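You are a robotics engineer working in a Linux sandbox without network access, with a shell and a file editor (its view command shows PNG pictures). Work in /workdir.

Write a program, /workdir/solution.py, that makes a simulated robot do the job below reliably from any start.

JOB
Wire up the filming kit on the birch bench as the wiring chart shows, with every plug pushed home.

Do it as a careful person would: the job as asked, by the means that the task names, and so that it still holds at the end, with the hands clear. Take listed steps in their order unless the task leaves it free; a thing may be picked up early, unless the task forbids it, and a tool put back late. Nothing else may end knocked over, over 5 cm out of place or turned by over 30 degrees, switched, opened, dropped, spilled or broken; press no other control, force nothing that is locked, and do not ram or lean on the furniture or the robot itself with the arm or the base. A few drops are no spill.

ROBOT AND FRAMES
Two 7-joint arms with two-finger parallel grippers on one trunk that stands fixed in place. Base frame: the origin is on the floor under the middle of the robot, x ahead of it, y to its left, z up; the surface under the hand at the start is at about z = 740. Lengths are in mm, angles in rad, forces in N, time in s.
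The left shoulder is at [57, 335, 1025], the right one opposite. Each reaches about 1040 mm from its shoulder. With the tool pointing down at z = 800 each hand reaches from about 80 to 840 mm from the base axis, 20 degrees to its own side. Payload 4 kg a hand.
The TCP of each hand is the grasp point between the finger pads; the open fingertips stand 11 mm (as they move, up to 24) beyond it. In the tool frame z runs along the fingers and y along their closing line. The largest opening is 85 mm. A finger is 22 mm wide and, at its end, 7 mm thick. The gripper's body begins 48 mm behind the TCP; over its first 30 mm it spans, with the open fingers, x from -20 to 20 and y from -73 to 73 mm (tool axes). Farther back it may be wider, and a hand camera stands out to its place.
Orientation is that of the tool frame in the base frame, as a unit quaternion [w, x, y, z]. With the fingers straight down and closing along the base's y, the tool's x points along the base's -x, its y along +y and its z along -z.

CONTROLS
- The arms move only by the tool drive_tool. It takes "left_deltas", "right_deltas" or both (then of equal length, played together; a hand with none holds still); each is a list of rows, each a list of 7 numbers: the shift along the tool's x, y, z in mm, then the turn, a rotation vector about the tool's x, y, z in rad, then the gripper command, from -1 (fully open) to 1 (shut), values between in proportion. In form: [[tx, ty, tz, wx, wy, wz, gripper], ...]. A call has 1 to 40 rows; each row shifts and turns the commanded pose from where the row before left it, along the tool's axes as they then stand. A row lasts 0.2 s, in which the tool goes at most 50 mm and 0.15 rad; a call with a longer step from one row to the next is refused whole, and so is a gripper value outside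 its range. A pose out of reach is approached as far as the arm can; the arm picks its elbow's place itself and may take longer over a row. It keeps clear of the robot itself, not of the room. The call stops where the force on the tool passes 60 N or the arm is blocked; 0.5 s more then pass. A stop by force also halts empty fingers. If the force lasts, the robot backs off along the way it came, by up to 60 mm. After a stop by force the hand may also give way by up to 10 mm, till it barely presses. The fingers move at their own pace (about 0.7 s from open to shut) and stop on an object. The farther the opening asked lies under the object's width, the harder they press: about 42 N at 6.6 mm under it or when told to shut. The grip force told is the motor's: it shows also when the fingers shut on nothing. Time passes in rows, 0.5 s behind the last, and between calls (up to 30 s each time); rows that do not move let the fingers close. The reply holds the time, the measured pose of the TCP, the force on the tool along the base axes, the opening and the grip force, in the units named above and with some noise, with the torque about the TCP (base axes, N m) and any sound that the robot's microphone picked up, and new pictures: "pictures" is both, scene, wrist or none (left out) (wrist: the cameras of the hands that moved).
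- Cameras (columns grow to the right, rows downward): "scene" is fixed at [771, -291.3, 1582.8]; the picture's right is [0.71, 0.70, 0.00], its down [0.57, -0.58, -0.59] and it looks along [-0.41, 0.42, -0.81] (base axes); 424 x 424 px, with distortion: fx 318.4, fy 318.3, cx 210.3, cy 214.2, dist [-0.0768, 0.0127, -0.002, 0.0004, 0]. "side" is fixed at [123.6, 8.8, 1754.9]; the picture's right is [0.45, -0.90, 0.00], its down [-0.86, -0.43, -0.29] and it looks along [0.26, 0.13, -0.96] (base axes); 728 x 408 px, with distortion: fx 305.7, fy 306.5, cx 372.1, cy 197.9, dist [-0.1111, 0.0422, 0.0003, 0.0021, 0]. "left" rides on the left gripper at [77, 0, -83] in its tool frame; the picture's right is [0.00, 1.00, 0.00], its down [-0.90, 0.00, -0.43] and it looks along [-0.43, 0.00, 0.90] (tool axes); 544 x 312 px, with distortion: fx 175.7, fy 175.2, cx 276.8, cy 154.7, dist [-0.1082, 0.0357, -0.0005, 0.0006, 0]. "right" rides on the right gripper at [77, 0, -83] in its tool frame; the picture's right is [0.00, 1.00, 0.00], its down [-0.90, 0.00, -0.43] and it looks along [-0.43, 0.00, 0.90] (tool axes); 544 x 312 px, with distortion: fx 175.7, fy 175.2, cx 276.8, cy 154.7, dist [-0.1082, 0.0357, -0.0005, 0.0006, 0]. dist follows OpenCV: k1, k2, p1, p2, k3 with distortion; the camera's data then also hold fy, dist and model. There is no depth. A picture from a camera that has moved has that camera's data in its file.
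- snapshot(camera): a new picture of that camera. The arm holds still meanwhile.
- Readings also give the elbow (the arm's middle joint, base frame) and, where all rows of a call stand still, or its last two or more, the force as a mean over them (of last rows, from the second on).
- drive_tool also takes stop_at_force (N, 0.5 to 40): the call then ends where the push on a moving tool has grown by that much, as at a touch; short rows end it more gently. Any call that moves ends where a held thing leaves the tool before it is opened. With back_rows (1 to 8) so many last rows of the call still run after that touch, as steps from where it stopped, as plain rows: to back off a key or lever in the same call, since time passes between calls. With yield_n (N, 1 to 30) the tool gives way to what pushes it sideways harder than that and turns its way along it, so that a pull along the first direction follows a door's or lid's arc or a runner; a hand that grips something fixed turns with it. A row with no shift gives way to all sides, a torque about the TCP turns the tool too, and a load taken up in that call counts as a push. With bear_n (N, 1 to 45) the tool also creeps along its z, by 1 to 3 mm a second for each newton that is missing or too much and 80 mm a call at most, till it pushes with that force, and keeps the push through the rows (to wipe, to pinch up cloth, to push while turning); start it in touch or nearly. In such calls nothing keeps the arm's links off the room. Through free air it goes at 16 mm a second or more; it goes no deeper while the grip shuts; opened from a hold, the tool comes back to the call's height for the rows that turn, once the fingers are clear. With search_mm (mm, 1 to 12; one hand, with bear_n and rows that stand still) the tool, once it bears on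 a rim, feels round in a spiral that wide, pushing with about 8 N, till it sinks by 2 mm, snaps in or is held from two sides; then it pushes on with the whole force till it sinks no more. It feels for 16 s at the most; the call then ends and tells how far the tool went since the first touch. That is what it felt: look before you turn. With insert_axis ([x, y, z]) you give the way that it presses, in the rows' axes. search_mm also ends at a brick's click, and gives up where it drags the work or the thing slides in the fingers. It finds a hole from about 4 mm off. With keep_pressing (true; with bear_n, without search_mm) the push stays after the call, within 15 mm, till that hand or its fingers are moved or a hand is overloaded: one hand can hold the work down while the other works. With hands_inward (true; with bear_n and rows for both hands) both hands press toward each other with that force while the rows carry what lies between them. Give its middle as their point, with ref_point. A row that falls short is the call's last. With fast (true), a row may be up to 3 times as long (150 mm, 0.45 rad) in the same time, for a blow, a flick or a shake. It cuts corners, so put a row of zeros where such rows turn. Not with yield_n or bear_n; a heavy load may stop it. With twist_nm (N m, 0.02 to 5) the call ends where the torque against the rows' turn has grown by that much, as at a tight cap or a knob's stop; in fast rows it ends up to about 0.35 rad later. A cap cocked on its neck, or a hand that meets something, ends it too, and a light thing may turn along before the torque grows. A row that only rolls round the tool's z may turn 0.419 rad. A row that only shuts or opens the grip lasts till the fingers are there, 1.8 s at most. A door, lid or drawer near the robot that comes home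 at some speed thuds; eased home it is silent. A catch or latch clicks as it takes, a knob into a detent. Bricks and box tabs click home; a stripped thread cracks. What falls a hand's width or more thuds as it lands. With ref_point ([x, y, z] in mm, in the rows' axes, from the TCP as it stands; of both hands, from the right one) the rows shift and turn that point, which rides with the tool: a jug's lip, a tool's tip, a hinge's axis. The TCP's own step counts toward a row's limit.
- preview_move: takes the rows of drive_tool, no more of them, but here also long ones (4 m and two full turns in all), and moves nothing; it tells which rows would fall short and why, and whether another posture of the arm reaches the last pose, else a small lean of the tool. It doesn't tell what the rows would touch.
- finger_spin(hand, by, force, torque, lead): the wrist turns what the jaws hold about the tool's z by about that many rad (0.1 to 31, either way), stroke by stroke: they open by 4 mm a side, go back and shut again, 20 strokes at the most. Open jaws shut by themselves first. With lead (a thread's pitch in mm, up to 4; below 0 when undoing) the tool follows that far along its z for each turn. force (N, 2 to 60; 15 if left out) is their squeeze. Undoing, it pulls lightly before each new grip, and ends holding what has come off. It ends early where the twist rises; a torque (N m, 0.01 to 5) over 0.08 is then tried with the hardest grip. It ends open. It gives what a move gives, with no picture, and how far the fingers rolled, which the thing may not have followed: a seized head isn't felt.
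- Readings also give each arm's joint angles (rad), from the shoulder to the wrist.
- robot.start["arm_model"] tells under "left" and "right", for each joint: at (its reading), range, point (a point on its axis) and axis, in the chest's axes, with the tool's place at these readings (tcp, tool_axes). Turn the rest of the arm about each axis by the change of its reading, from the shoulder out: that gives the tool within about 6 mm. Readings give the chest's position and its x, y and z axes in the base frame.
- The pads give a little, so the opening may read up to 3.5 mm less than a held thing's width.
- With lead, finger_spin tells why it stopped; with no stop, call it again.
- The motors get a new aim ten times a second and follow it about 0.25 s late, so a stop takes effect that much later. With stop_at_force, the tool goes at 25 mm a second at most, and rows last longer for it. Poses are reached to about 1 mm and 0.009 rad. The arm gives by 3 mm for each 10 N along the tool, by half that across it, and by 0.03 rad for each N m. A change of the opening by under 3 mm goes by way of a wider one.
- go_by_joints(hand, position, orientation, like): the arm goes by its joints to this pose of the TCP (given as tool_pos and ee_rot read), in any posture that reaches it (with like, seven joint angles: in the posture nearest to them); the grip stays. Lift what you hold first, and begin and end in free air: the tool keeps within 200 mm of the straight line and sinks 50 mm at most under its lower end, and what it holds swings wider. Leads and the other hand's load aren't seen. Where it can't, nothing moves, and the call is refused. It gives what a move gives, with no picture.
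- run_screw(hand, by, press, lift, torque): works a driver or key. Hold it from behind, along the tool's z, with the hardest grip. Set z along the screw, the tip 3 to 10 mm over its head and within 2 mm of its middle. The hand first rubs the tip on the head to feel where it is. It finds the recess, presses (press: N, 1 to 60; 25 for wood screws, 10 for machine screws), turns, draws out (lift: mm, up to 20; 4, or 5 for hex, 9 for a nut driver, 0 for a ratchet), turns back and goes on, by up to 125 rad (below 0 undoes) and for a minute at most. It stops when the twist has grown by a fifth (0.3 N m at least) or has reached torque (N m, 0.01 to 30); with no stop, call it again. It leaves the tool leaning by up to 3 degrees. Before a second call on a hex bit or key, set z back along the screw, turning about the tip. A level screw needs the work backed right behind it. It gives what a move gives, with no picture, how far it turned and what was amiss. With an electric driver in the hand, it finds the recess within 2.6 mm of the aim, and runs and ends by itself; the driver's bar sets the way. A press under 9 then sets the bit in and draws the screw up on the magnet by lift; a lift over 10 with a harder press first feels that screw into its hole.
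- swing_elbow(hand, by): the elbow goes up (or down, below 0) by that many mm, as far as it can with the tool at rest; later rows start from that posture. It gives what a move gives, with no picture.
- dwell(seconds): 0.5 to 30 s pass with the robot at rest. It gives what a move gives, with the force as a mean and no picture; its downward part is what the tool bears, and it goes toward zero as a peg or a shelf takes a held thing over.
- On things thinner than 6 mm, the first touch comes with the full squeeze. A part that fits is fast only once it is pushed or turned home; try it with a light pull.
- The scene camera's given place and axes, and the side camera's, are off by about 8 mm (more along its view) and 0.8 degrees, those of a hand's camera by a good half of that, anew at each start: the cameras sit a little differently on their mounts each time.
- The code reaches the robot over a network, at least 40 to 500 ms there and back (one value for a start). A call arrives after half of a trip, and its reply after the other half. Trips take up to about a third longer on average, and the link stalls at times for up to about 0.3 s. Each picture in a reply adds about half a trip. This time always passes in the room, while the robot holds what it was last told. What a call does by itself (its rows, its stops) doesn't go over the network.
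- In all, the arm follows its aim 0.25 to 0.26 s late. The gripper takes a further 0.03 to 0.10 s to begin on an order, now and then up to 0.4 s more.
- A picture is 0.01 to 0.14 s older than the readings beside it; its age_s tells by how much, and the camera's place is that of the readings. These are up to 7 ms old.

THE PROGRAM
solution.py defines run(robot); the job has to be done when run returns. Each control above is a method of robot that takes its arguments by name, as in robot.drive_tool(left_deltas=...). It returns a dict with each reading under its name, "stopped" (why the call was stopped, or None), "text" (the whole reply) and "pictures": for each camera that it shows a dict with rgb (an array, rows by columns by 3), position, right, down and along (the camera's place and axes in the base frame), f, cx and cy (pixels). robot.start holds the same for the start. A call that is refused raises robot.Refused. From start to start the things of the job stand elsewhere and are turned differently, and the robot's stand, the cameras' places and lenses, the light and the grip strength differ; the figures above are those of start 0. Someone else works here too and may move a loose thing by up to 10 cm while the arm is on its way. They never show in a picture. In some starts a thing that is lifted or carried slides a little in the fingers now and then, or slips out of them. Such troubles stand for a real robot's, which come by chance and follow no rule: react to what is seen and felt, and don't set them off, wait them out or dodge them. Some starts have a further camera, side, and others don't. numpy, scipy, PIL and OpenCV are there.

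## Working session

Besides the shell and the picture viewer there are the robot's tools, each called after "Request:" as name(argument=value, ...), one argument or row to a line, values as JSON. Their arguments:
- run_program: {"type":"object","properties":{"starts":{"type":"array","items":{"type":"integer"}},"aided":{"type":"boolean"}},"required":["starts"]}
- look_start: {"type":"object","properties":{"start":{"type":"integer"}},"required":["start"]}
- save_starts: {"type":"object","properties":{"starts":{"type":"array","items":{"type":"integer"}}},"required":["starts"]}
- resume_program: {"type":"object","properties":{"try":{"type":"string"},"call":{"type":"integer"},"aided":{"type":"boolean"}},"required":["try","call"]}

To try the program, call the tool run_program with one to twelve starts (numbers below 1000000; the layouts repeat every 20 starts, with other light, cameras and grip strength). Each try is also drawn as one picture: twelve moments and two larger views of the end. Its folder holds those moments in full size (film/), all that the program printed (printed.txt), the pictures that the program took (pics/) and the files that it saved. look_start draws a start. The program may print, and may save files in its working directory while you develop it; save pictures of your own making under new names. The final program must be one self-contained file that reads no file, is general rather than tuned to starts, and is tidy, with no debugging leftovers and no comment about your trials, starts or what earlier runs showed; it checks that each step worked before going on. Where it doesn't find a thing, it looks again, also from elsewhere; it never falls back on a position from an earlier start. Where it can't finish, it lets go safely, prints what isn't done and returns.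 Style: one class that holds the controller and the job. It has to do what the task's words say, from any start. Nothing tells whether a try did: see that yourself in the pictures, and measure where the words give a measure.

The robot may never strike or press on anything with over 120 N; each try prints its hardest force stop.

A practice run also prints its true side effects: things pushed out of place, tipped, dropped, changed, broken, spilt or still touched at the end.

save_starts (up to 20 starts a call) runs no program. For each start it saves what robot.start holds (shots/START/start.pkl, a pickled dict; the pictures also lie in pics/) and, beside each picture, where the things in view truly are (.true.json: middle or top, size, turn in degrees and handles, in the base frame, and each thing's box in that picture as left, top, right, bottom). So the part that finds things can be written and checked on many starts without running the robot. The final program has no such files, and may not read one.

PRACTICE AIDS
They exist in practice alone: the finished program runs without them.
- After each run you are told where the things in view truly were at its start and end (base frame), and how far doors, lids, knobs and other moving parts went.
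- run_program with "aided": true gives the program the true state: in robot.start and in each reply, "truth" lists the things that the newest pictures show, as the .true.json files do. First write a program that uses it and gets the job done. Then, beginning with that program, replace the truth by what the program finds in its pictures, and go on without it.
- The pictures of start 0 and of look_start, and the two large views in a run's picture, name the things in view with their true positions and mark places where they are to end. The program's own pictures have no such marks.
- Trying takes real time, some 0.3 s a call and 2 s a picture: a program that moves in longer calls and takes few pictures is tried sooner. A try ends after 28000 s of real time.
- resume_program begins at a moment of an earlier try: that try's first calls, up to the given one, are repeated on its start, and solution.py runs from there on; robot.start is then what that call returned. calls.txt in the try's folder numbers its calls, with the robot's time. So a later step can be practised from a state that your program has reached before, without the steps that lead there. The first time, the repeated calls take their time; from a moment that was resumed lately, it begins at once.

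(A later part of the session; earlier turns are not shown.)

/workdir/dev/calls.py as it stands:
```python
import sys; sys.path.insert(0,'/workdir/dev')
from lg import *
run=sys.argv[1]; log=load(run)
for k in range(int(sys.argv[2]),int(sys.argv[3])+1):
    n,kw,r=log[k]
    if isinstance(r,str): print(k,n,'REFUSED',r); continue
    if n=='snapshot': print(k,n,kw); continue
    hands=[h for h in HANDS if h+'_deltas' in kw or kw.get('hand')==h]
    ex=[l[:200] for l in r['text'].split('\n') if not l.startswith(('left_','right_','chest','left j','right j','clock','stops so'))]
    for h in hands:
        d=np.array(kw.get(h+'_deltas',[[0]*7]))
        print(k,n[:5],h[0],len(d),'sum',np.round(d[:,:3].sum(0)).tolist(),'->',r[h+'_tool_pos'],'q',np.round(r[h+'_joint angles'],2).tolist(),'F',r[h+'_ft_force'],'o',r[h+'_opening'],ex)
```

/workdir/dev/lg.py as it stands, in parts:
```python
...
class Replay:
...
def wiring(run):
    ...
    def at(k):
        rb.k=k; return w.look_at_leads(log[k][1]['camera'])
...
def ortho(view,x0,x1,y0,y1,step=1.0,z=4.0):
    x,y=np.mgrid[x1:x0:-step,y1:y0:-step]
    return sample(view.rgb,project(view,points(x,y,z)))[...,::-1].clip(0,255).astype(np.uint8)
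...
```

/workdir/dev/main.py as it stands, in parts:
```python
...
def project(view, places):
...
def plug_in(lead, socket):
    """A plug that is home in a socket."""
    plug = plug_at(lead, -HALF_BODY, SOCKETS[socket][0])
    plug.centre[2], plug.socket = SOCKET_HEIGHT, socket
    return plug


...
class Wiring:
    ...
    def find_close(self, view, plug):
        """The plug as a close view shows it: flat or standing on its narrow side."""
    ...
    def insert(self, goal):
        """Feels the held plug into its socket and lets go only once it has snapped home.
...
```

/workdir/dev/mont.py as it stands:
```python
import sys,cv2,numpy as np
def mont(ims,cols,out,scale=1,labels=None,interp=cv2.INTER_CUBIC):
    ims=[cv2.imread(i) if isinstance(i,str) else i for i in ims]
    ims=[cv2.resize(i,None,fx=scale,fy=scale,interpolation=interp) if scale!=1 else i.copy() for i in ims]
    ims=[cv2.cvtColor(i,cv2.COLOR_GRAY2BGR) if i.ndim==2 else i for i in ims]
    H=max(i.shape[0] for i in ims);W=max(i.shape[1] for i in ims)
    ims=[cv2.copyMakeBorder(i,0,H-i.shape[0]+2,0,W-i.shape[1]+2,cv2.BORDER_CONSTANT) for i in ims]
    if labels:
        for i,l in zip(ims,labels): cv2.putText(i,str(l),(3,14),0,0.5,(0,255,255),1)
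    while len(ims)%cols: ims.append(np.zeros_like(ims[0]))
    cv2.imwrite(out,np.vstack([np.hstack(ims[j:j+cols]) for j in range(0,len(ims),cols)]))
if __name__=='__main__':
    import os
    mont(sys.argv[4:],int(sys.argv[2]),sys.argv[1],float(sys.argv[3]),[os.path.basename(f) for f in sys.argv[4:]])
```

Request:
run_program(
  starts=[49,50,51,52,54,55,56,57,58,59,60,93],
)

```text
start 49: the program ran to its end; ended at 1039 s after 490 calls; force stops 0; side effects: none; picture: runs/021_start49/film.png
truly, at the start (base frame, mm): red lead middle [365.0, 257.0, 743.0]; red plug middle [494.0, 254.0, 746.0], turned -117.0 degrees; red plug middle [443.0, 154.0, 746.0], turned -117.0 degrees; white lead middle [406.0, 61.0, 743.0]; white plug middle [532.0, 66.0, 746.0], turned -114.0 degrees; white plug middle [487.0, -36.0, 746.0], turned -114.0 degrees; blue lead middle [429.0, -138.0, 744.0]; blue plug middle [541.0, -79.0, 746.0], turned -88.0 degrees; blue plug middle [545.0, -190.0, 746.0], turned -88.0 degrees; yellow lead middle [336.0, -173.0, 742.0]; yellow plug middle [458.0, -138.0, 745.0], turned -100.0 degrees; yellow plug middle [438.0, -249.0, 745.0], turned -100.0 degrees
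truly, at the end (base frame, mm): red lead middle [488.0, -12.0, 755.0]; red plug middle [602.0, 54.0, 770.0], turned -90.0 degrees; red plug middle [602.0, -75.0, 770.0], turned -90.0 degrees; white lead middle [487.0, -272.0, 756.0]; white plug middle [600.0, -223.0, 771.0], turned -90.0 degrees; white plug middle [599.0, -325.0, 771.0], turned -90.0 degrees; blue lead middle [487.0, 183.0, 757.0]; blue plug middle [599.0, 233.0, 771.0], turned -90.0 degrees; blue plug middle [599.0, 138.0, 771.0], turned -90.0 degrees; yellow lead middle [491.0, -76.0, 758.0]; yellow plug middle [599.0, 12.0, 771.0], turned -90.0 degrees; yellow plug middle [599.0, -167.0, 771.0], turned -90.0 degrees; wiring chart middle [886.0, 34.0, 978.0], turned -92.0 degrees
All four leads are plugged in as the chart shows.

start 50: the program ran to its end; ended at 971 s after 467 calls; force stops 0; side effects: none; picture: runs/021_start50/film.png
truly, at the start (base frame, mm): red lead middle [363.0, 155.0, 743.0]; red plug middle [484.0, 198.0, 746.0], turned -96.0 degrees; red plug middle [472.0, 87.0, 746.0], turned -96.0 degrees; white lead middle [454.0, 0.0, 743.0]; white plug middle [553.0, 80.0, 746.0], turned -77.0 degrees; white plug middle [578.0, -30.0, 746.0], turned -77.0 degrees; blue lead middle [392.0, -170.0, 743.0]; blue plug middle [515.0, -142.0, 746.0], turned -104.0 degrees; blue plug middle [489.0, -251.0, 746.0], turned -104.0 degrees; yellow lead middle [441.0, -356.0, 742.0]; yellow plug middle [567.0, -370.0, 745.0], turned -123.0 degrees; yellow plug middle [507.0, -464.0, 745.0], turned -123.0 degrees
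truly, at the end (base frame, mm): red lead middle [488.0, -62.0, 756.0]; red plug middle [602.0, 4.0, 770.0], turned -90.0 degrees; red plug middle [602.0, -125.0, 770.0], turned -90.0 degrees; white lead middle [487.0, -326.0, 757.0]; white plug middle [600.0, -273.0, 771.0], turned -90.0 degrees; white plug middle [600.0, -375.0, 771.0], turned -90.0 degrees; blue lead middle [487.0, 133.0, 754.0]; blue plug middle [599.0, 183.0, 770.0], turned -90.0 degrees; blue plug middle [599.0, 88.0, 769.0], turned -90.0 degrees; yellow lead middle [491.0, -127.0, 756.0]; yellow plug middle [599.0, -38.0, 771.0], turned -90.0 degrees; yellow plug middle [599.0, -216.0, 771.0], turned -90.0 degrees; wiring chart middle [891.0, -47.0, 978.0], turned -91.0 degrees
All four leads are plugged in as the chart shows.

start 51: the program ran to its end; ended at 1076 s after 473 calls; force stops 0; side effects: none; picture: runs/021_start51/film.png
truly, at the start (base frame, mm): red lead middle [506.0, 76.0, 743.0]; red plug middle [583.0, 179.0, 746.0], turned -62.0 degrees; red plug middle [635.0, 80.0, 746.0], turned -62.0 degrees; white lead middle [423.0, -133.0, 743.0]; white plug middle [480.0, -20.0, 746.0], turned -53.0 degrees; white plug middle [547.0, -109.0, 746.0], turned -53.0 degrees; blue lead middle [536.0, -112.0, 743.0]; blue plug middle [660.0, -84.0, 746.0], turned -103.0 degrees; blue plug middle [634.0, -193.0, 746.0], turned -103.0 degrees; yellow lead middle [478.0, -330.0, 742.0]; yellow plug middle [571.0, -243.0, 745.0], turned -73.0 degrees; yellow plug middle [603.0, -350.0, 745.0], turned -73.0 degrees
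truly, at the end (base frame, mm): red lead middle [587.0, -12.0, 755.0]; red plug middle [702.0, 54.0, 770.0], turned -90.0 degrees; red plug middle [702.0, -75.0, 770.0], turned -90.0 degrees; white lead middle [594.0, -274.0, 770.0]; white plug middle [699.0, -325.0, 771.0], turned -91.0 degrees; white plug middle [699.0, -223.0, 771.0], turned -171.0 degrees; blue lead middle [587.0, 181.0, 755.0]; blue plug middle [699.0, 233.0, 770.0], turned -89.0 degrees; blue plug middle [699.0, 138.0, 771.0], turned -89.0 degrees; yellow lead middle [591.0, -78.0, 756.0]; yellow plug middle [699.0, 12.0, 770.0], turned -90.0 degrees; yellow plug middle [699.0, -166.0, 771.0], turned -90.0 degrees; wiring chart middle [987.0, 5.0, 978.0], turned -92.0 degrees
All four leads are plugged in as the chart shows.

start 52: the program ran to its end; ended at 909 s after 493 calls; force stops 0; side effects: none; picture: runs/021_start52/film.png
truly, at the start (base frame, mm): red lead middle [393.0, 267.0, 744.0]; red plug middle [491.0, 354.0, 746.0], turned -71.0 degrees; red plug middle [517.0, 249.0, 746.0], turned -73.0 degrees; white lead middle [456.0, 165.0, 743.0]; white plug middle [582.0, 182.0, 746.0], turned -109.0 degrees; white plug middle [546.0, 76.0, 746.0], turned -108.0 degrees; blue lead middle [407.0, -86.0, 743.0]; blue plug middle [497.0, 3.0, 746.0], turned -71.0 degrees; blue plug middle [533.0, -103.0, 746.0], turned -71.0 degrees; yellow lead middle [511.0, -187.0, 742.0]; yellow plug middle [628.0, -140.0, 745.0], turned -94.0 degrees; yellow plug middle [620.0, -251.0, 745.0], turned -94.0 degrees
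truly, at the end (base frame, mm): red lead middle [537.0, 88.0, 756.0]; red plug middle [652.0, 154.0, 770.0], turned -90.0 degrees; red plug middle [652.0, 25.0, 770.0], turned -90.0 degrees; white lead middle [537.0, -175.0, 757.0]; white plug middle [649.0, -123.0, 771.0], turned -90.0 degrees; white plug middle [650.0, -225.0, 771.0], turned -90.0 degrees; blue lead middle [537.0, 283.0, 757.0]; blue plug middle [649.0, 333.0, 771.0], turned -90.0 degrees; blue plug middle [649.0, 238.0, 771.0], turned -90.0 degrees; yellow lead middle [541.0, 23.0, 756.0]; yellow plug middle [649.0, 112.0, 771.0], turned -90.0 degrees; yellow plug middle [649.0, -67.0, 771.0], turned -91.0 degrees; wiring chart middle [940.0, 101.0, 978.0], turned -90.0 degrees
All four leads are plugged in as the chart shows.

start 54: the program ran to its end; ended at 1487 s after 737 calls; force stops 0; side effects: none; picture: runs/021_start54/film.png
truly, at the start (base frame, mm): red lead middle [446.0, 341.0, 743.0]; red plug middle [575.0, 341.0, 746.0], turned -116.0 degrees; red plug middle [527.0, 240.0, 746.0], turned -116.0 degrees; white lead middle [341.0, 1.0, 743.0]; white plug middle [415.0, 104.0, 746.0], turned -62.0 degrees; white plug middle [468.0, 5.0, 746.0], turned -62.0 degrees; blue lead middle [405.0, -255.0, 744.0]; blue plug middle [514.0, -182.0, 746.0], turned -79.0 degrees; blue plug middle [520.0, -293.0, 746.0], turned -80.0 degrees; yellow lead middle [471.0, -291.0, 742.0]; yellow plug middle [590.0, -243.0, 745.0], turned -94.0 degrees; yellow plug middle [579.0, -355.0, 745.0], turned -94.0 degrees
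truly, at the end (base frame, mm): red lead middle [491.0, 6.0, 755.0]; red plug middle [602.0, 54.0, 770.0], turned -90.0 degrees; red plug middle [602.0, -75.0, 770.0], turned -90.0 degrees; white lead middle [487.0, -276.0, 755.0]; white plug middle [600.0, -223.0, 770.0], turned -90.0 degrees; white plug middle [600.0, -325.0, 770.0], turned -90.0 degrees; blue lead middle [502.0, 144.0, 758.0]; blue plug middle [599.0, 233.0, 770.0], turned -90.0 degrees; blue plug middle [599.0, 138.0, 770.0], turned -90.0 degrees; yellow lead middle [492.0, -78.0, 755.0]; yellow plug middle [599.0, 12.0, 770.0], turned -90.0 degrees; yellow plug middle [600.0, -167.0, 770.0], turned -90.0 degrees; wiring chart middle [884.0, 20.0, 978.0], turned -90.0 degrees
Setback: the blue plug did not snap into monitor IN.
Setback: the white plug is stuck in hub 12 V.
All four leads are plugged in as the chart shows.

start 55: the program ran to its end; ended at 1073 s after 530 calls; force stops 0; side effects: none; picture: runs/021_start55/film.png
truly, at the start (base frame, mm): red lead middle [416.0, 451.0, 743.0]; red plug middle [544.0, 438.0, 746.0], turned -121.0 degrees; red plug middle [486.0, 343.0, 746.0], turned -121.0 degrees; white lead middle [428.0, 59.0, 744.0]; white plug middle [538.0, 120.0, 746.0], turned -87.0 degrees; white plug middle [544.0, 8.0, 747.0], turned -87.0 degrees; blue lead middle [364.0, -26.0, 744.0]; blue plug middle [454.0, 64.0, 746.0], turned -71.0 degrees; blue plug middle [490.0, -43.0, 746.0], turned -71.0 degrees; yellow lead middle [406.0, -236.0, 742.0]; yellow plug middle [532.0, -230.0, 745.0], turned -114.0 degrees; yellow plug middle [487.0, -333.0, 745.0], turned -114.0 degrees; wiring chart middle [835.0, 129.0, 978.0], turned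 -91.0 degrees
truly, at the end (base frame, mm): red lead middle [438.0, 89.0, 755.0]; red plug middle [552.0, 154.0, 770.0], turned -90.0 degrees; red plug middle [552.0, 25.0, 770.0], turned -90.0 degrees; white lead middle [437.0, -172.0, 756.0]; white plug middle [550.0, -123.0, 771.0], turned -90.0 degrees; white plug middle [550.0, -225.0, 771.0], turned -90.0 degrees; blue lead middle [437.0, 283.0, 757.0]; blue plug middle [549.0, 333.0, 770.0], turned -90.0 degrees; blue plug middle [549.0, 238.0, 771.0], turned -90.0 degrees; yellow lead middle [441.0, 23.0, 758.0]; yellow plug middle [549.0, 112.0, 771.0], turned -90.0 degrees; yellow plug middle [549.0, -67.0, 771.0], turned -90.0 degrees; wiring chart middle [835.0, 129.0, 978.0], turned -91.0 degrees
All four leads are plugged in as the chart shows.

start 56: the program ran to its end; ended at 1027 s after 547 calls; force stops 0; side effects: none; picture: runs/021_start56/film.png
truly, at the start (base frame, mm): red lead middle [384.0, 247.0, 743.0]; red plug middle [513.0, 256.0, 746.0], turned -112.0 degrees; red plug middle [472.0, 152.0, 746.0], turned -112.0 degrees; white lead middle [443.0, -18.0, 743.0]; white plug middle [541.0, 63.0, 746.0], turned -77.0 degrees; white plug middle [567.0, -46.0, 746.0], turned -77.0 degrees; blue lead middle [378.0, -183.0, 743.0]; blue plug middle [467.0, -93.0, 746.0], turned -71.0 degrees; blue plug middle [503.0, -199.0, 746.0], turned -71.0 degrees; yellow lead middle [455.0, -452.0, 742.0]; yellow plug middle [549.0, -367.0, 745.0], turned -74.0 degrees; yellow plug middle [580.0, -475.0, 745.0], turned -74.0 degrees; wiring chart middle [889.0, -40.0, 978.0], turned -88.0 degrees
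truly, at the end (base frame, mm): red lead middle [488.0, -62.0, 755.0]; red plug middle [602.0, 4.0, 770.0], turned -90.0 degrees; red plug middle [602.0, -125.0, 770.0], turned -90.0 degrees; white lead middle [487.0, -322.0, 756.0]; white plug middle [600.0, -273.0, 771.0], turned -90.0 degrees; white plug middle [600.0, -375.0, 771.0], turned -90.0 degrees; blue lead middle [487.0, 134.0, 757.0]; blue plug middle [599.0, 183.0, 771.0], turned -90.0 degrees; blue plug middle [599.0, 88.0, 771.0], turned -90.0 degrees; yellow lead middle [491.0, -128.0, 758.0]; yellow plug middle [599.0, -38.0, 771.0], turned -90.0 degrees; yellow plug middle [599.0, -217.0, 771.0], turned -90.0 degrees; wiring chart middle [889.0, -40.0, 978.0], turned -88.0 degrees
All four leads are plugged in as the chart shows.

start 57: the program ran to its end; ended at 1013 s after 552 calls; force stops 0; side effects: none; picture: runs/021_start57/film.png
truly, at the start (base frame, mm): red lead middle [461.0, 153.0, 743.0]; red plug middle [573.0, 217.0, 746.0], turned -85.0 degrees; red plug middle [581.0, 106.0, 746.0], turned -88.0 degrees; white lead middle [395.0, 31.0, 743.0]; white plug middle [507.0, 92.0, 746.0], turned -88.0 degrees; white plug middle [512.0, -20.0, 746.0], turned -87.0 degrees; blue lead middle [450.0, -117.0, 743.0]; blue plug middle [576.0, -106.0, 746.0], turned -111.0 degrees; blue plug middle [535.0, -210.0, 746.0], turned -111.0 degrees; yellow lead middle [470.0, -352.0, 742.0]; yellow plug middle [566.0, -269.0, 745.0], turned -75.0 degrees; yellow plug middle [595.0, -378.0, 745.0], turned -75.0 degrees
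truly, at the end (base frame, mm): red lead middle [488.0, -59.0, 755.0]; red plug middle [602.0, 4.0, 770.0], turned -90.0 degrees; red plug middle [602.0, -125.0, 770.0], turned -90.0 degrees; white lead middle [487.0, -323.0, 757.0]; white plug middle [599.0, -273.0, 771.0], turned -90.0 degrees; white plug middle [599.0, -375.0, 771.0], turned -90.0 degrees; blue lead middle [487.0, 138.0, 756.0]; blue plug middle [599.0, 183.0, 771.0], turned -90.0 degrees; blue plug middle [599.0, 88.0, 770.0], turned -90.0 degrees; yellow lead middle [492.0, -126.0, 756.0]; yellow plug middle [599.0, -38.0, 770.0], turned -90.0 degrees; yellow plug middle [599.0, -217.0, 771.0], turned -90.0 degrees; wiring chart middle [887.0, -22.0, 978.0], turned -88.0 degrees
All four leads are plugged in as the chart shows.

start 58: the program ran to its end; ended at 847 s after 510 calls; force stops 0; side effects: none; picture: runs/021_start58/film.png
truly, at the start (base frame, mm): red lead middle [337.0, 224.0, 743.0]; red plug middle [464.0, 246.0, 746.0], turned -106.0 degrees; red plug middle [433.0, 138.0, 746.0], turned -106.0 degrees; white lead middle [299.0, -94.0, 744.0]; white plug middle [418.0, -52.0, 746.0], turned -97.0 degrees; white plug middle [406.0, -163.0, 746.0], turned -96.0 degrees; blue lead middle [389.0, -182.0, 743.0]; blue plug middle [485.0, -99.0, 746.0], turned -76.0 degrees; blue plug middle [513.0, -208.0, 746.0], turned -75.0 degrees; yellow lead middle [442.0, -466.0, 742.0]; yellow plug middle [517.0, -364.0, 745.0], turned -62.0 degrees; yellow plug middle [569.0, -463.0, 745.0], turned -62.0 degrees
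truly, at the end (base frame, mm): red lead middle [438.0, -62.0, 755.0]; red plug middle [552.0, 4.0, 770.0], turned -90.0 degrees; red plug middle [552.0, -125.0, 770.0], turned -90.0 degrees; white lead middle [437.0, -322.0, 755.0]; white plug middle [550.0, -273.0, 770.0], turned -90.0 degrees; white plug middle [550.0, -375.0, 770.0], turned -90.0 degrees; blue lead middle [438.0, 124.0, 756.0]; blue plug middle [549.0, 183.0, 770.0], turned -90.0 degrees; blue plug middle [549.0, 88.0, 771.0], turned -90.0 degrees; yellow lead middle [441.0, -128.0, 758.0]; yellow plug middle [549.0, -38.0, 771.0], turned -90.0 degrees; yellow plug middle [549.0, -217.0, 771.0], turned -90.0 degrees; wiring chart middle [833.0, -13.0, 978.0], turned -89.0 degrees
All four leads are plugged in as the chart shows.

start 59: the program ran to its end; ended at 870 s after 526 calls; force stops 0; side effects: none; picture: runs/021_start59/film.png
truly, at the start (base frame, mm): red lead middle [374.0, 300.0, 743.0]; red plug middle [493.0, 349.0, 746.0], turned -94.0 degrees; red plug middle [486.0, 237.0, 746.0], turned -94.0 degrees; white lead middle [311.0, 152.0, 743.0]; white plug middle [437.0, 173.0, 746.0], turned -107.0 degrees; white plug middle [404.0, 66.0, 746.0], turned -107.0 degrees; blue lead middle [349.0, -45.0, 743.0]; blue plug middle [472.0, -16.0, 746.0], turned -103.0 degrees; blue plug middle [447.0, -125.0, 746.0], turned -103.0 degrees; yellow lead middle [305.0, -254.0, 742.0]; yellow plug middle [403.0, -174.0, 745.0], turned -77.0 degrees; yellow plug middle [428.0, -283.0, 745.0], turned -77.0 degrees; wiring chart middle [784.0, 54.0, 978.0], turned -88.0 degrees
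truly, at the end (base frame, mm): red lead middle [388.0, 38.0, 755.0]; red plug middle [502.0, 104.0, 770.0], turned -90.0 degrees; red plug middle [502.0, -25.0, 770.0], turned -90.0 degrees; white lead middle [387.0, -221.0, 756.0]; white plug middle [499.0, -173.0, 771.0], turned -90.0 degrees; white plug middle [500.0, -275.0, 770.0], turned -90.0 degrees; blue lead middle [387.0, 234.0, 756.0]; blue plug middle [499.0, 283.0, 771.0], turned -90.0 degrees; blue plug middle [499.0, 188.0, 770.0], turned -90.0 degrees; yellow lead middle [391.0, -28.0, 758.0]; yellow plug middle [499.0, 62.0, 771.0], turned -90.0 degrees; yellow plug middle [499.0, -117.0, 771.0], turned -90.0 degrees; wiring chart middle [784.0, 54.0, 978.0], turned -88.0 degrees
All four leads are plugged in as the chart shows.

start 60: the program ran to its end; ended at 798 s after 494 calls; force stops 0; side effects: none; picture: runs/021_start60/film.png
truly, at the start (base frame, mm): red lead middle [372.0, 325.0, 743.0]; red plug middle [449.0, 428.0, 746.0], turned -62.0 degrees; red plug middle [501.0, 329.0, 746.0], turned -62.0 degrees; white lead middle [300.0, 89.0, 743.0]; white plug middle [406.0, 157.0, 746.0], turned -82.0 degrees; white plug middle [420.0, 47.0, 746.0], turned -87.0 degrees; blue lead middle [296.0, 69.0, 744.0]; blue plug middle [420.0, 96.0, 746.0], turned -104.0 degrees; blue plug middle [392.0, -13.0, 746.0], turned -104.0 degrees; yellow lead middle [310.0, -149.0, 742.0]; yellow plug middle [412.0, -75.0, 745.0], turned -80.0 degrees; yellow plug middle [432.0, -185.0, 745.0], turned -80.0 degrees; wiring chart middle [787.0, 158.0, 978.0], turned -89.0 degrees
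truly, at the end (base frame, mm): red lead middle [388.0, 138.0, 755.0]; red plug middle [502.0, 204.0, 770.0], turned -90.0 degrees; red plug middle [502.0, 75.0, 770.0], turned -90.0 degrees; white lead middle [387.0, -123.0, 756.0]; white plug middle [500.0, -73.0, 771.0], turned -90.0 degrees; white plug middle [500.0, -175.0, 770.0], turned -90.0 degrees; blue lead middle [387.0, 334.0, 757.0]; blue plug middle [499.0, 383.0, 771.0], turned -90.0 degrees; blue plug middle [499.0, 288.0, 771.0], turned -90.0 degrees; yellow lead middle [391.0, 72.0, 758.0]; yellow plug middle [499.0, 162.0, 771.0], turned -90.0 degrees; yellow plug middle [499.0, -17.0, 771.0], turned -90.0 degrees; wiring chart middle [787.0, 158.0, 978.0], turned -89.0 degrees
All four leads are plugged in as the chart shows.

start 93: the program ran to its end; ended at 970 s after 468 calls; force stops 0; side effects: none; picture: runs/021_start93/film.png
truly, at the start (base frame, mm): red lead middle [379.0, 331.0, 743.0]; red plug middle [489.0, 403.0, 746.0], turned -82.0 degrees; red plug middle [499.0, 291.0, 746.0], turned -78.0 degrees; white lead middle [377.0, 248.0, 743.0]; white plug middle [507.0, 245.0, 746.0], turned -116.0 degrees; white plug middle [451.0, 148.0, 746.0], turned -116.0 degrees; blue lead middle [436.0, -24.0, 743.0]; blue plug middle [529.0, 62.0, 746.0], turned -74.0 degrees; blue plug middle [561.0, -46.0, 746.0], turned -74.0 degrees; yellow lead middle [500.0, -149.0, 742.0]; yellow plug middle [615.0, -97.0, 745.0], turned -92.0 degrees; yellow plug middle [612.0, -209.0, 745.0], turned -92.0 degrees
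truly, at the end (base frame, mm): red lead middle [537.0, 138.0, 756.0]; red plug middle [652.0, 204.0, 770.0], turned -90.0 degrees; red plug middle [652.0, 75.0, 770.0], turned -90.0 degrees; white lead middle [537.0, -126.0, 757.0]; white plug middle [649.0, -73.0, 771.0], turned -90.0 degrees; white plug middle [649.0, -175.0, 771.0], turned -90.0 degrees; blue lead middle [537.0, 333.0, 757.0]; blue plug middle [649.0, 383.0, 771.0], turned -90.0 degrees; blue plug middle [649.0, 288.0, 771.0], turned -90.0 degrees; yellow lead middle [541.0, 72.0, 756.0]; yellow plug middle [649.0, 162.0, 771.0], turned -90.0 degrees; yellow plug middle [649.0, -17.0, 770.0], turned -90.0 degrees; wiring chart middle [937.0, 152.0, 978.0], turned -91.0 degrees
All four leads are plugged in as the chart shows.
```

View /workdir/runs/021_start51/film.png

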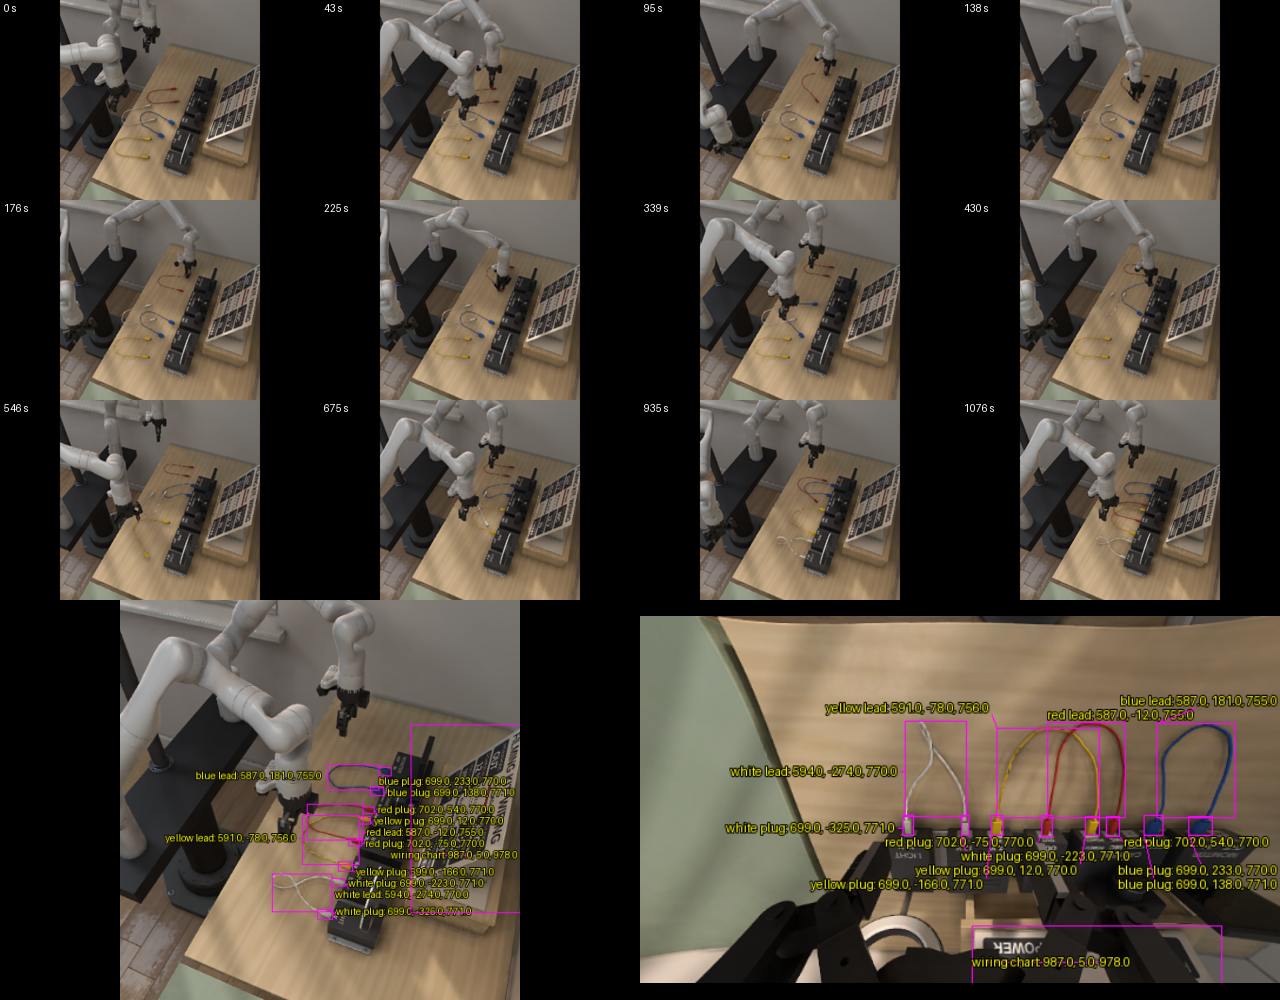

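View /workdir/runs/021_start54/film.png

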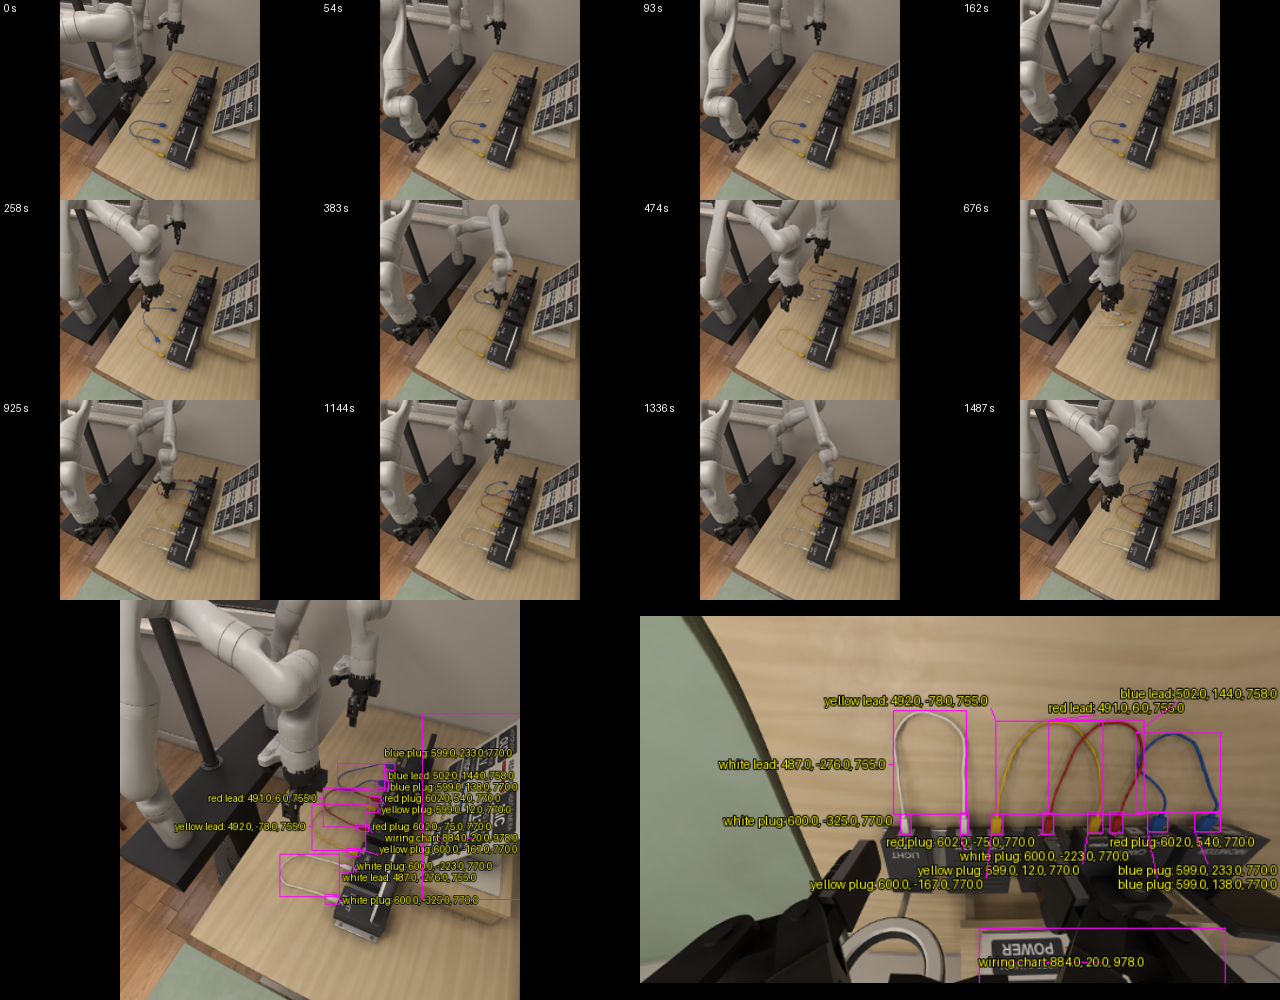

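```bash
cd /workdir; python dev/sm.py 021_start51 021_start54 | cut -c1-220
```

```text
021_start51 22 moves 
  L{(white, blue): (-224)} 
  (red (635 770)): [-132,504/30>-85,655 l.00] [-78,411/-40>-85,505 l.15] [-80,657/30>-85,755 l.00] [-80,510/-40>-85,655 l.00J] 
  (blue None): [-52,242/-10>-85,380 l.15] [-78,134/-30>-85,305 r.00J] [-88,374/30>-15,559 l.15] [-30,320/-30>-15,463 l.30] 
  (yellow None): [-146,82/20>-85,230 r.15] [-105,-15/-40>-15,158 r.15J] p2 [-81,232/10>-15,337 l.15] 
  (white None): [-250,399/70>-60,205 l.30] [-170,452/90>-60,280 l.15] [-105,234/-50>-15,0 r.15J] p2 [-75,244/60>-15,102 r.15] 
  (red None): [-80,759/20>-85,705 l.00] [-84,656/10>-85,405 l.00] [-84,694/50>-85,605 l.00] [-81,406/-30>-160,355 l.00] [-86,600/30>-85,405 l.00] [-153,351/-20>-15,250 l.30] p2 [-78,405/10>-15,379 l.15] p2
021_start54 35 moves 
  L{(blue, yellow): (-209)} 
  (white (280 410)): [-200,428/30>-85,405 l.00] 
  L{(blue, yellow): (-209)} 
  (red (635 770)): [-40,669/-20>-60,730 l.00J] [-90,566/-30>-85,655 l.00J] 
  L{(blue, yellow): (-210)} 
  (blue None): [-99,142/10>-85,280 r.00J] [-87,39/-40>-85,205 r.00J] [-81,282/10>-85,455 l.00] [-78,208/-40>-60,305 l.00] [-78,453/20>-15,559 l.15] [-58,306/-30>-15,463 l.15] 
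  (yellow (160 290)): [-22,82/0>-85,255 r.15] [-50,0/-40>-85,180 r.00J] 
  (white None): [-117,368/10>-85,130 r.00J] [-86,390/50>-160,205 l.00] [-105,142/30>-15,0 r.15] [-147,206/40>-15,102 r.15] 
  (yellow None): [-84,177/10>-15,158 l.30] [-82,260/0>-15,337 l.15] 
  (red None): [-84,657/10>-85,405 l.00] [-70,700/50>-60,605 l.00] [-76,405/-30>-160,355 l.00] [-158,354/-30>-85,280 l.00] [-72,576/50>-15,379 l.15] 465:heard: pop p2 [-81,279/-20>-15,250 l.15] p2 p2 [-75,351/-110>-15,559
```

```bash
cd /workdir; awk -F'[][ ]' '$2>=425' runs/021_start54/log.txt | grep -v "fit_outline\|go_by_joints\|choose_arm" | cut -c1-210 | head -70; python dev/calls.py 021_start54 458 470 | sed 's/q \[[^]]*\]//' | cut -c1-220
python - <<'EOF'
import sys; sys.path.insert(0,'/workdir/dev')
from lg import *
w=wiring('021_start54')
ks=[k for k in w.ks if 370<k<480 and w.log[k][1]['camera']=='left']
print(ks)
ims=[]
for k in ks:
    v=w.at(k)
    if v.place[2]>300:
        im=ortho(v,-330,20,200,800,1.4); cv2.putText(im,str(k),(5,20),0,0.7,(0,0,0),2); ims.append(im)
ims=ims[-6:]
cv2.imwrite('v/a.png',np.vstack([np.hstack(ims[:3]),np.hstack(ims[3:])]))
EOF
```

```text
[428 921s] take None open 12.4 F [0.9, 0.8, 0.8] {lean=0.00 offset=[-1.81, -0.0, 20.29] opening=26.00}
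[430 927s]     drive_tool {'stop_at_force': 5.0} ["stopped in row 4 (left hand): the force on the tool changed by as much as was asked; the commanded pose now lies on the row's line, as far along as the tool go
[437 935s] survey None <red -157.5,354.0 -30d score=0.93> <red -61.5,597.0 30d score=0.92>
[437 935s] choose_move ((0 12) <red -157.5,354.0 -30d score=0.93> <red -85.0,280.0 0d>) 
[440 942s] find_close <red -157.2,353.2 -32d score=0.98> 
[440 942s] fit_fingers {lean=0.00 offset=[-3.0, 0.0, 19.2] opening=26.00} 
[445 952s] take None open 12.1 F [-0.7, -1.4, -0.2] {lean=0.00 offset=[-3.83, -0.0, 18.89] opening=26.00}
[454 965s] survey None <red -81.0,280.5 -10d score=0.93> <red -72.0,576.0 50d score=0.66>
[454 965s] choose_move ((1 20) <red -72.0,576.0 50d score=0.66> <red -15.0,379.3 0d camera MIC>) 
[457 973s] find_close <red -76.3,571.8 52d score=0.67> 
[457 973s] fit_fingers {lean=0.15 offset=[-11.39, 0.0, 24.37] opening=26.00} 
[464 984s] take None open 12.3 F [1.7, -0.7, 0.9] {lean=0.15 offset=[-10.53, 0.0, 25.49] opening=26.00}
[465 988s]     drive_tool {} ['heard: pop']
[467 994s]     drive_tool {'bear_n': 18.0} ['the left tool went since the first touch: [8.1, -0.4, 1.8]', 'heard: snap', 'stopped in row 3 (left hand): it sank and bears again, or is held from two sides; the co
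[467 994s] push (True 2.20) 
[468 996s] push (False 2.00) 
[475 1005s] survey None <red -81.0,279.0 -20d score=0.93> <blue -75.0,351.0 -110d score=0.89>
[475 1005s] choose_move ((1 22) <red -81.0,279.0 -20d score=0.93> <red -15.0,250.2 0d mic OUT>) 
[478 1012s] find_close <red -82.7,279.0 -17d score=0.96> 
[478 1012s] fit_fingers {lean=0.15 offset=[-5.39, 0.0, 20.57] opening=26.00} 
[485 1024s] take None open 12.0 F [-0.6, 0.2, 0.5] {lean=0.15 offset=[-5.53, -0.0, 20.59] opening=26.00}
[490 1034s]     drive_tool {'bear_n': 18.0} ['the left tool went since the first touch: [8.2, 0.5, 1.5]', 'stopped in row 3 (left hand): it sank and bears again, or is held from two sides; the commanded pose is
[490 1034s] push (False 4.43) 
[491 1036s] push (False 3.73) 
[492 1038s]     drive_tool {'bear_n': 20.0} ['heard: snap']
[492 1038s] push (True 1.33) 
[499 1048s] survey None <blue -75.0,351.0 -110d score=0.88>
[499 1048s] choose_move ((1 22) <blue -75.0,351.0 -110d score=0.88> <blue -15.0,558.7 0d monitor IN>) 
[503 1068s] find_close <blue -78.6,356.3 -105d score=0.92> 
[503 1068s] fit_fingers {lean=0.15 offset=[-2.39, 0.0, 20.57] opening=35.00} 
[510 1080s] take None open 21.0 F [-0.6, -1.3, 0.7] {lean=0.15 offset=[-0.45, 0.0, 19.39] opening=35.00}
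[516 1103s]     drive_tool {'bear_n': 18.0} ['the left tool went since the first touch: [5.2, 0.0, 6.5]', 'stopped in row 3 (left hand): it sank and bears again, or is held from two sides; the commanded pose is
[516 1103s] push (False -0.17) 
[517 1106s] push (False -1.07) 
[518 1108s] push (False 1.13) 
[519 1110s] push (False 3.03) 
[520 1112s] push (False 4.43) 
[521 1114s] push (False 5.53) 
[521 1114s] SETBACK the blue plug did not snap into monitor IN
[522 1116s] nearest_spot <blue -85.0,555.0 0d> 
[533 1147s] survey None <blue -85.5,556.5 0d score=0.94>
[533 1147s] choose_move ((1 17) <blue -85.5,556.5 0d score=0.94> <blue -15.0,558.7 0d monitor IN>) 
[536 1153s] find_close <blue -86.6,555.5 1d score=0.99> 
[536 1153s] fit_fingers {lean=0.15 offset=[-5.39, 0.0, 20.57] opening=35.00} 
[541 1162s] take None open 21.3 F [0.3, -1.0, 0.9] {lean=0.15 offset=[-4.53, -0.0, 20.79] opening=35.00}
[544 1170s]     drive_tool {'bear_n': 18.0} ['the left tool went since the first touch: [6.4, 0.1, 0.3]', 'heard: snap', 'stopped in row 3 (left hand): it sank and bears again, or is held from two sides; the co
[544 1170s] push (True -1.05) 
[551 1178s] survey None 
[554 1185s] find_close <white -16.3,0.0 0d light 12 V> 
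[554 1185s] fit_fingers {lean=0.15 offset=[-5.39, 0.0, 20.57] opening=27.00} 
[561 1198s] take None open 13.0 F [-0.9, 3.3, 0.4] {lean=0.15 offset=[-6.27, 0.0, 19.59] opening=27.00}
[562 1200s] push (False 0.65) 
[569 1209s] survey None 
[572 1215s] find_close <white -22.9,102.1 0d hub 12 V> 
[572 1215s] fit_fingers {lean=0.15 offset=[-5.39, 0.0, 20.57] opening=27.00} 
[579 1226s] take None open 13.2 F [-0.7, 0.6, 1.0] {lean=0.15 offset=[-3.84, 0.0, 21.19] opening=27.00}
[580 1229s] push (False 6.86) 
[580 1229s] SETBACK the white plug is stuck in hub 12 V
[581 1230s]     drive_tool {} ['heard: pop']
[581 1230s] nearest_spot <white -85.0,55.0 0d> 
[590 1243s] survey None <white -75.0,52.5 0d score=0.92>
[590 1243s] choose_move ((1 20) <white -75.0,52.5 0d score=0.92> <white -15.0,102.1 0d hub 12 V>) 
[593 1248s] find_close <white -77.5,53.4 -3d score=0.98> 
[593 1248s] fit_fingers {lean=0.15 offset=[-5.39, 0.0, 20.57] opening=27.00} 
[600 1260s] take None open 13.0 F [-0.1, -0.1, 0.3] {lean=0.15 offset=[-5.48, -0.0, 20.69] opening=27.00}
[605 1272s]     drive_tool {'bear_n': 18.0} ['the right tool went since the first touch: [7.4, 0.2, 1.6]', 'heard: snap', 'stopped in row 3 (right hand): it sank and bears again, or is held from two sides; the 
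[605 1272s] push (True -0.88) 
[612 1280s] survey None 
[615 1287s] find_close <red -16.3,250.2 0d mic OUT> 
[615 1287s] fit_fingers {lean=0.15 offset=[-5.39, 0.0, 20.57] opening=26.00} 
458 drive l 1 sum [0.0, 0.0, 0.0] -> [529.8, 239.9, 822.1]  F [-0.2, 0.1, 0.5] o 25.0 []
459 drive l 8 sum [7.0, -3.0, 36.0] -> [532.5, 236.8, 786.2]  F [0.6, -0.6, -0.3] o 25.0 []
460 drive l 1 sum [1.0, 1.0, 1.0] -> [531.0, 237.8, 785.5]  F [0.0, 0.6, -0.5] o 25.0 []
461 drive l 1 sum [1.0, -1.0, -0.0] -> [532.0, 236.8, 785.8]  F [-0.5, 0.4, -0.3] o 25.0 []
462 drive l 1 sum [0.0, 1.0, 0.0] -> [531.4, 236.4, 786.0]  F [0.3, -0.7, 0.4] o 25.0 []
463 drive l 4 sum [2.0, 1.0, 15.0] -> [531.0, 237.6, 771.7]  F [1.4, -0.3, 1.8] o 25.3 []
464 drive l 1 sum [0.0, 0.0, 0.0] -> [531.2, 238.0, 771.7]  F [1.7, -0.7, 0.9] o 12.3 []
465 drive l 16 sum [49.0, -158.0, -32.0] -> [565.8, 53.0, 794.9]  F [0.2, -0.3, 0.1] o 12.3 ['heard: pop']
466 drive l 2 sum [-5.0, 1.0, -0.0] -> [570.7, 53.7, 795.4]  F [-0.3, 0.2, -0.8] o 12.3 []
467 drive l 3 sum [0.0, 0.0, 0.0] -> [586.7, 53.9, 795.6]  F [-0.3, -0.1, -1.3] o 12.3 ['the left tool went since the first touch: [8.1, -0.4, 1.8]', 'heard: snap', 'stopped in row 3 (left hand): it sank and bears again,
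468 drive l 6 sum [0.0, 0.0, 0.0] -> [586.9, 53.2, 795.7]  F [-19.5, 4.2, 6.1] o 12.3 []
469 drive l 1 sum [0.0, 0.0, 0.0] -> [586.9, 53.3, 795.7]  F [-0.9, 0.6, -0.5] o 23.2 []
470 drive l 3 sum [8.0, 1.0, -30.0] -> [587.6, 53.2, 825.2]  F [0.4, -0.8, -0.2] o 23.2 []
[382, 386, 401, 405, 419, 423, 436, 440, 453, 457, 474, 478]
```

View /workdir/v/a.png

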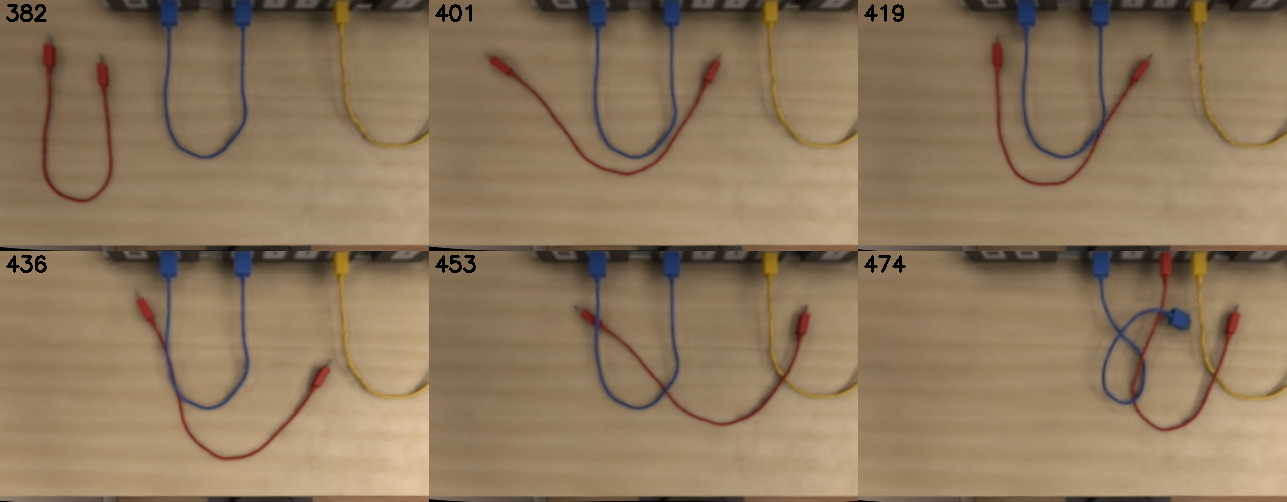

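```bash
cd /workdir; python - <<'EOF'
import sys; sys.path.insert(0,'/workdir/dev')
from lg import *
w=wiring('021_start54')
ims=[]
for k,s in ((554,'light 12 V'),(572,'hub 12 V')):
    v=w.at(k); p=plug_in('white',s)
    u0,v0=project(v,p.centre).astype(int)
    f=w.find_close(v,p)
    crop=lambda a: cv2.resize(a[v0-45:v0+45,u0-45:u0+45],None,fx=5,fy=5,interpolation=cv2.INTER_CUBIC)
    a=crop(v.rgb[...,::-1]).clip(0,255).astype(np.uint8); b=cv2.cvtColor((crop(v.colours['white'])*255).clip(0,255).astype(np.uint8),cv2.COLOR_GRAY2BGR)
    half=np.array([15,6.5,6])
    for pl,col in ((p,(0,255,0)),(f,(0,0,255))):
        c=project(v,pl.centre+np.array(list(product(*zip(-half,half)))))
        h=cv2.convexHull(((c-[u0-45,v0-45]+.5)*5).astype(np.int32))
        for im in (a,b): cv2.polylines(im,[h],True,col,1)
    ims.append(np.vstack([a,b]))
cv2.imwrite('v/a.png',np.hstack(ims))
EOF
grep -h "find_close.* \(12 V\|OUT\|MIC\|IN\|VIDEO\|POWER\|5 V\)>" runs/0*/log.txt | awk '{print $4,$5,$7,$8,$9}' | sort | awk '{printf "%s; ",$0}' | cut -c1-2500; cat dev/plans.py | head -40
```

```text
<blue -13.9,558.7 monitor IN> ; <blue -14.4,463.4 camera VIDEO> ; <blue -15.6,463.4 camera VIDEO> ; <red -16.3,250.2 mic OUT> ; <red -16.4,379.3 camera MIC> ; <red -17.2,379.3 camera MIC> ; <red -17.9,250.2 mic OUT> ; <white -16.3,0.0 light 12 V>; <white -16.5,102.1 hub 12 V>; <white -17.4,0.0 light 12 V>; <white -22.9,102.1 hub 12 V>; <white -23.8,102.1 hub 12 V>; <yellow -14.5,158.2 hub 5 V>; <yellow -15.2,337.4 camera POWER> ; <yellow -15.4,158.2 hub 5 V>; <yellow -16.7,337.4 camera POWER> ; 
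import sys,re; sys.path.insert(0,'/workdir/dev')
from lg import *
import pickle,heapq,main
from t2 import setup
D=pickle.load(open('dev/ds.pkl','rb'))
LAY={0:[('blue','white')],5:[('blue','white')],3:[('blue','white')],15:[('blue','white')],4:[('white','blue')],8:[('white','blue')],11:[('white','blue')],18:[('white','blue')],12:[('red','white')],13:[('red','white')],9:[('blue','yellow')],14:[('blue','yellow')]}
def full(start,choices,reached):
    order,seen=count(),set(); q=[(0.,next(order),(),start)]
    while q:
        t,_,p,s=heapq.heappop(q)
        if reached(s): return p
        if s not in seen:
            seen.add(s)
            for c,a,n in choices(s): heapq.heappush(q,(t+c,next(order),p+((a,c),),n))
for i in range(1,21):
    f,w,views=setup(i); w.set_frame(D[i]['rail']); w.mounts=D[i]['mount']
    vs=[]
    for f.k in (6,7): vs.append(w.look_at_leads(f.log[f.k]['hand']))
    w.read_views(vs); w.find_layers=lambda l:set(LAY.get(i%20,[]))
    main.cheapest_start=full
    print(i,' '.join(l[0]+str(sorted(round(p.centre[1]) for p in ps)) for l,ps in w.plugs.items()),'|',' '.join(f"{a[0][0]}{'' if not a[1] else a[1][0]}:{c:.0f}" for a,c in w.choose_task()))
```

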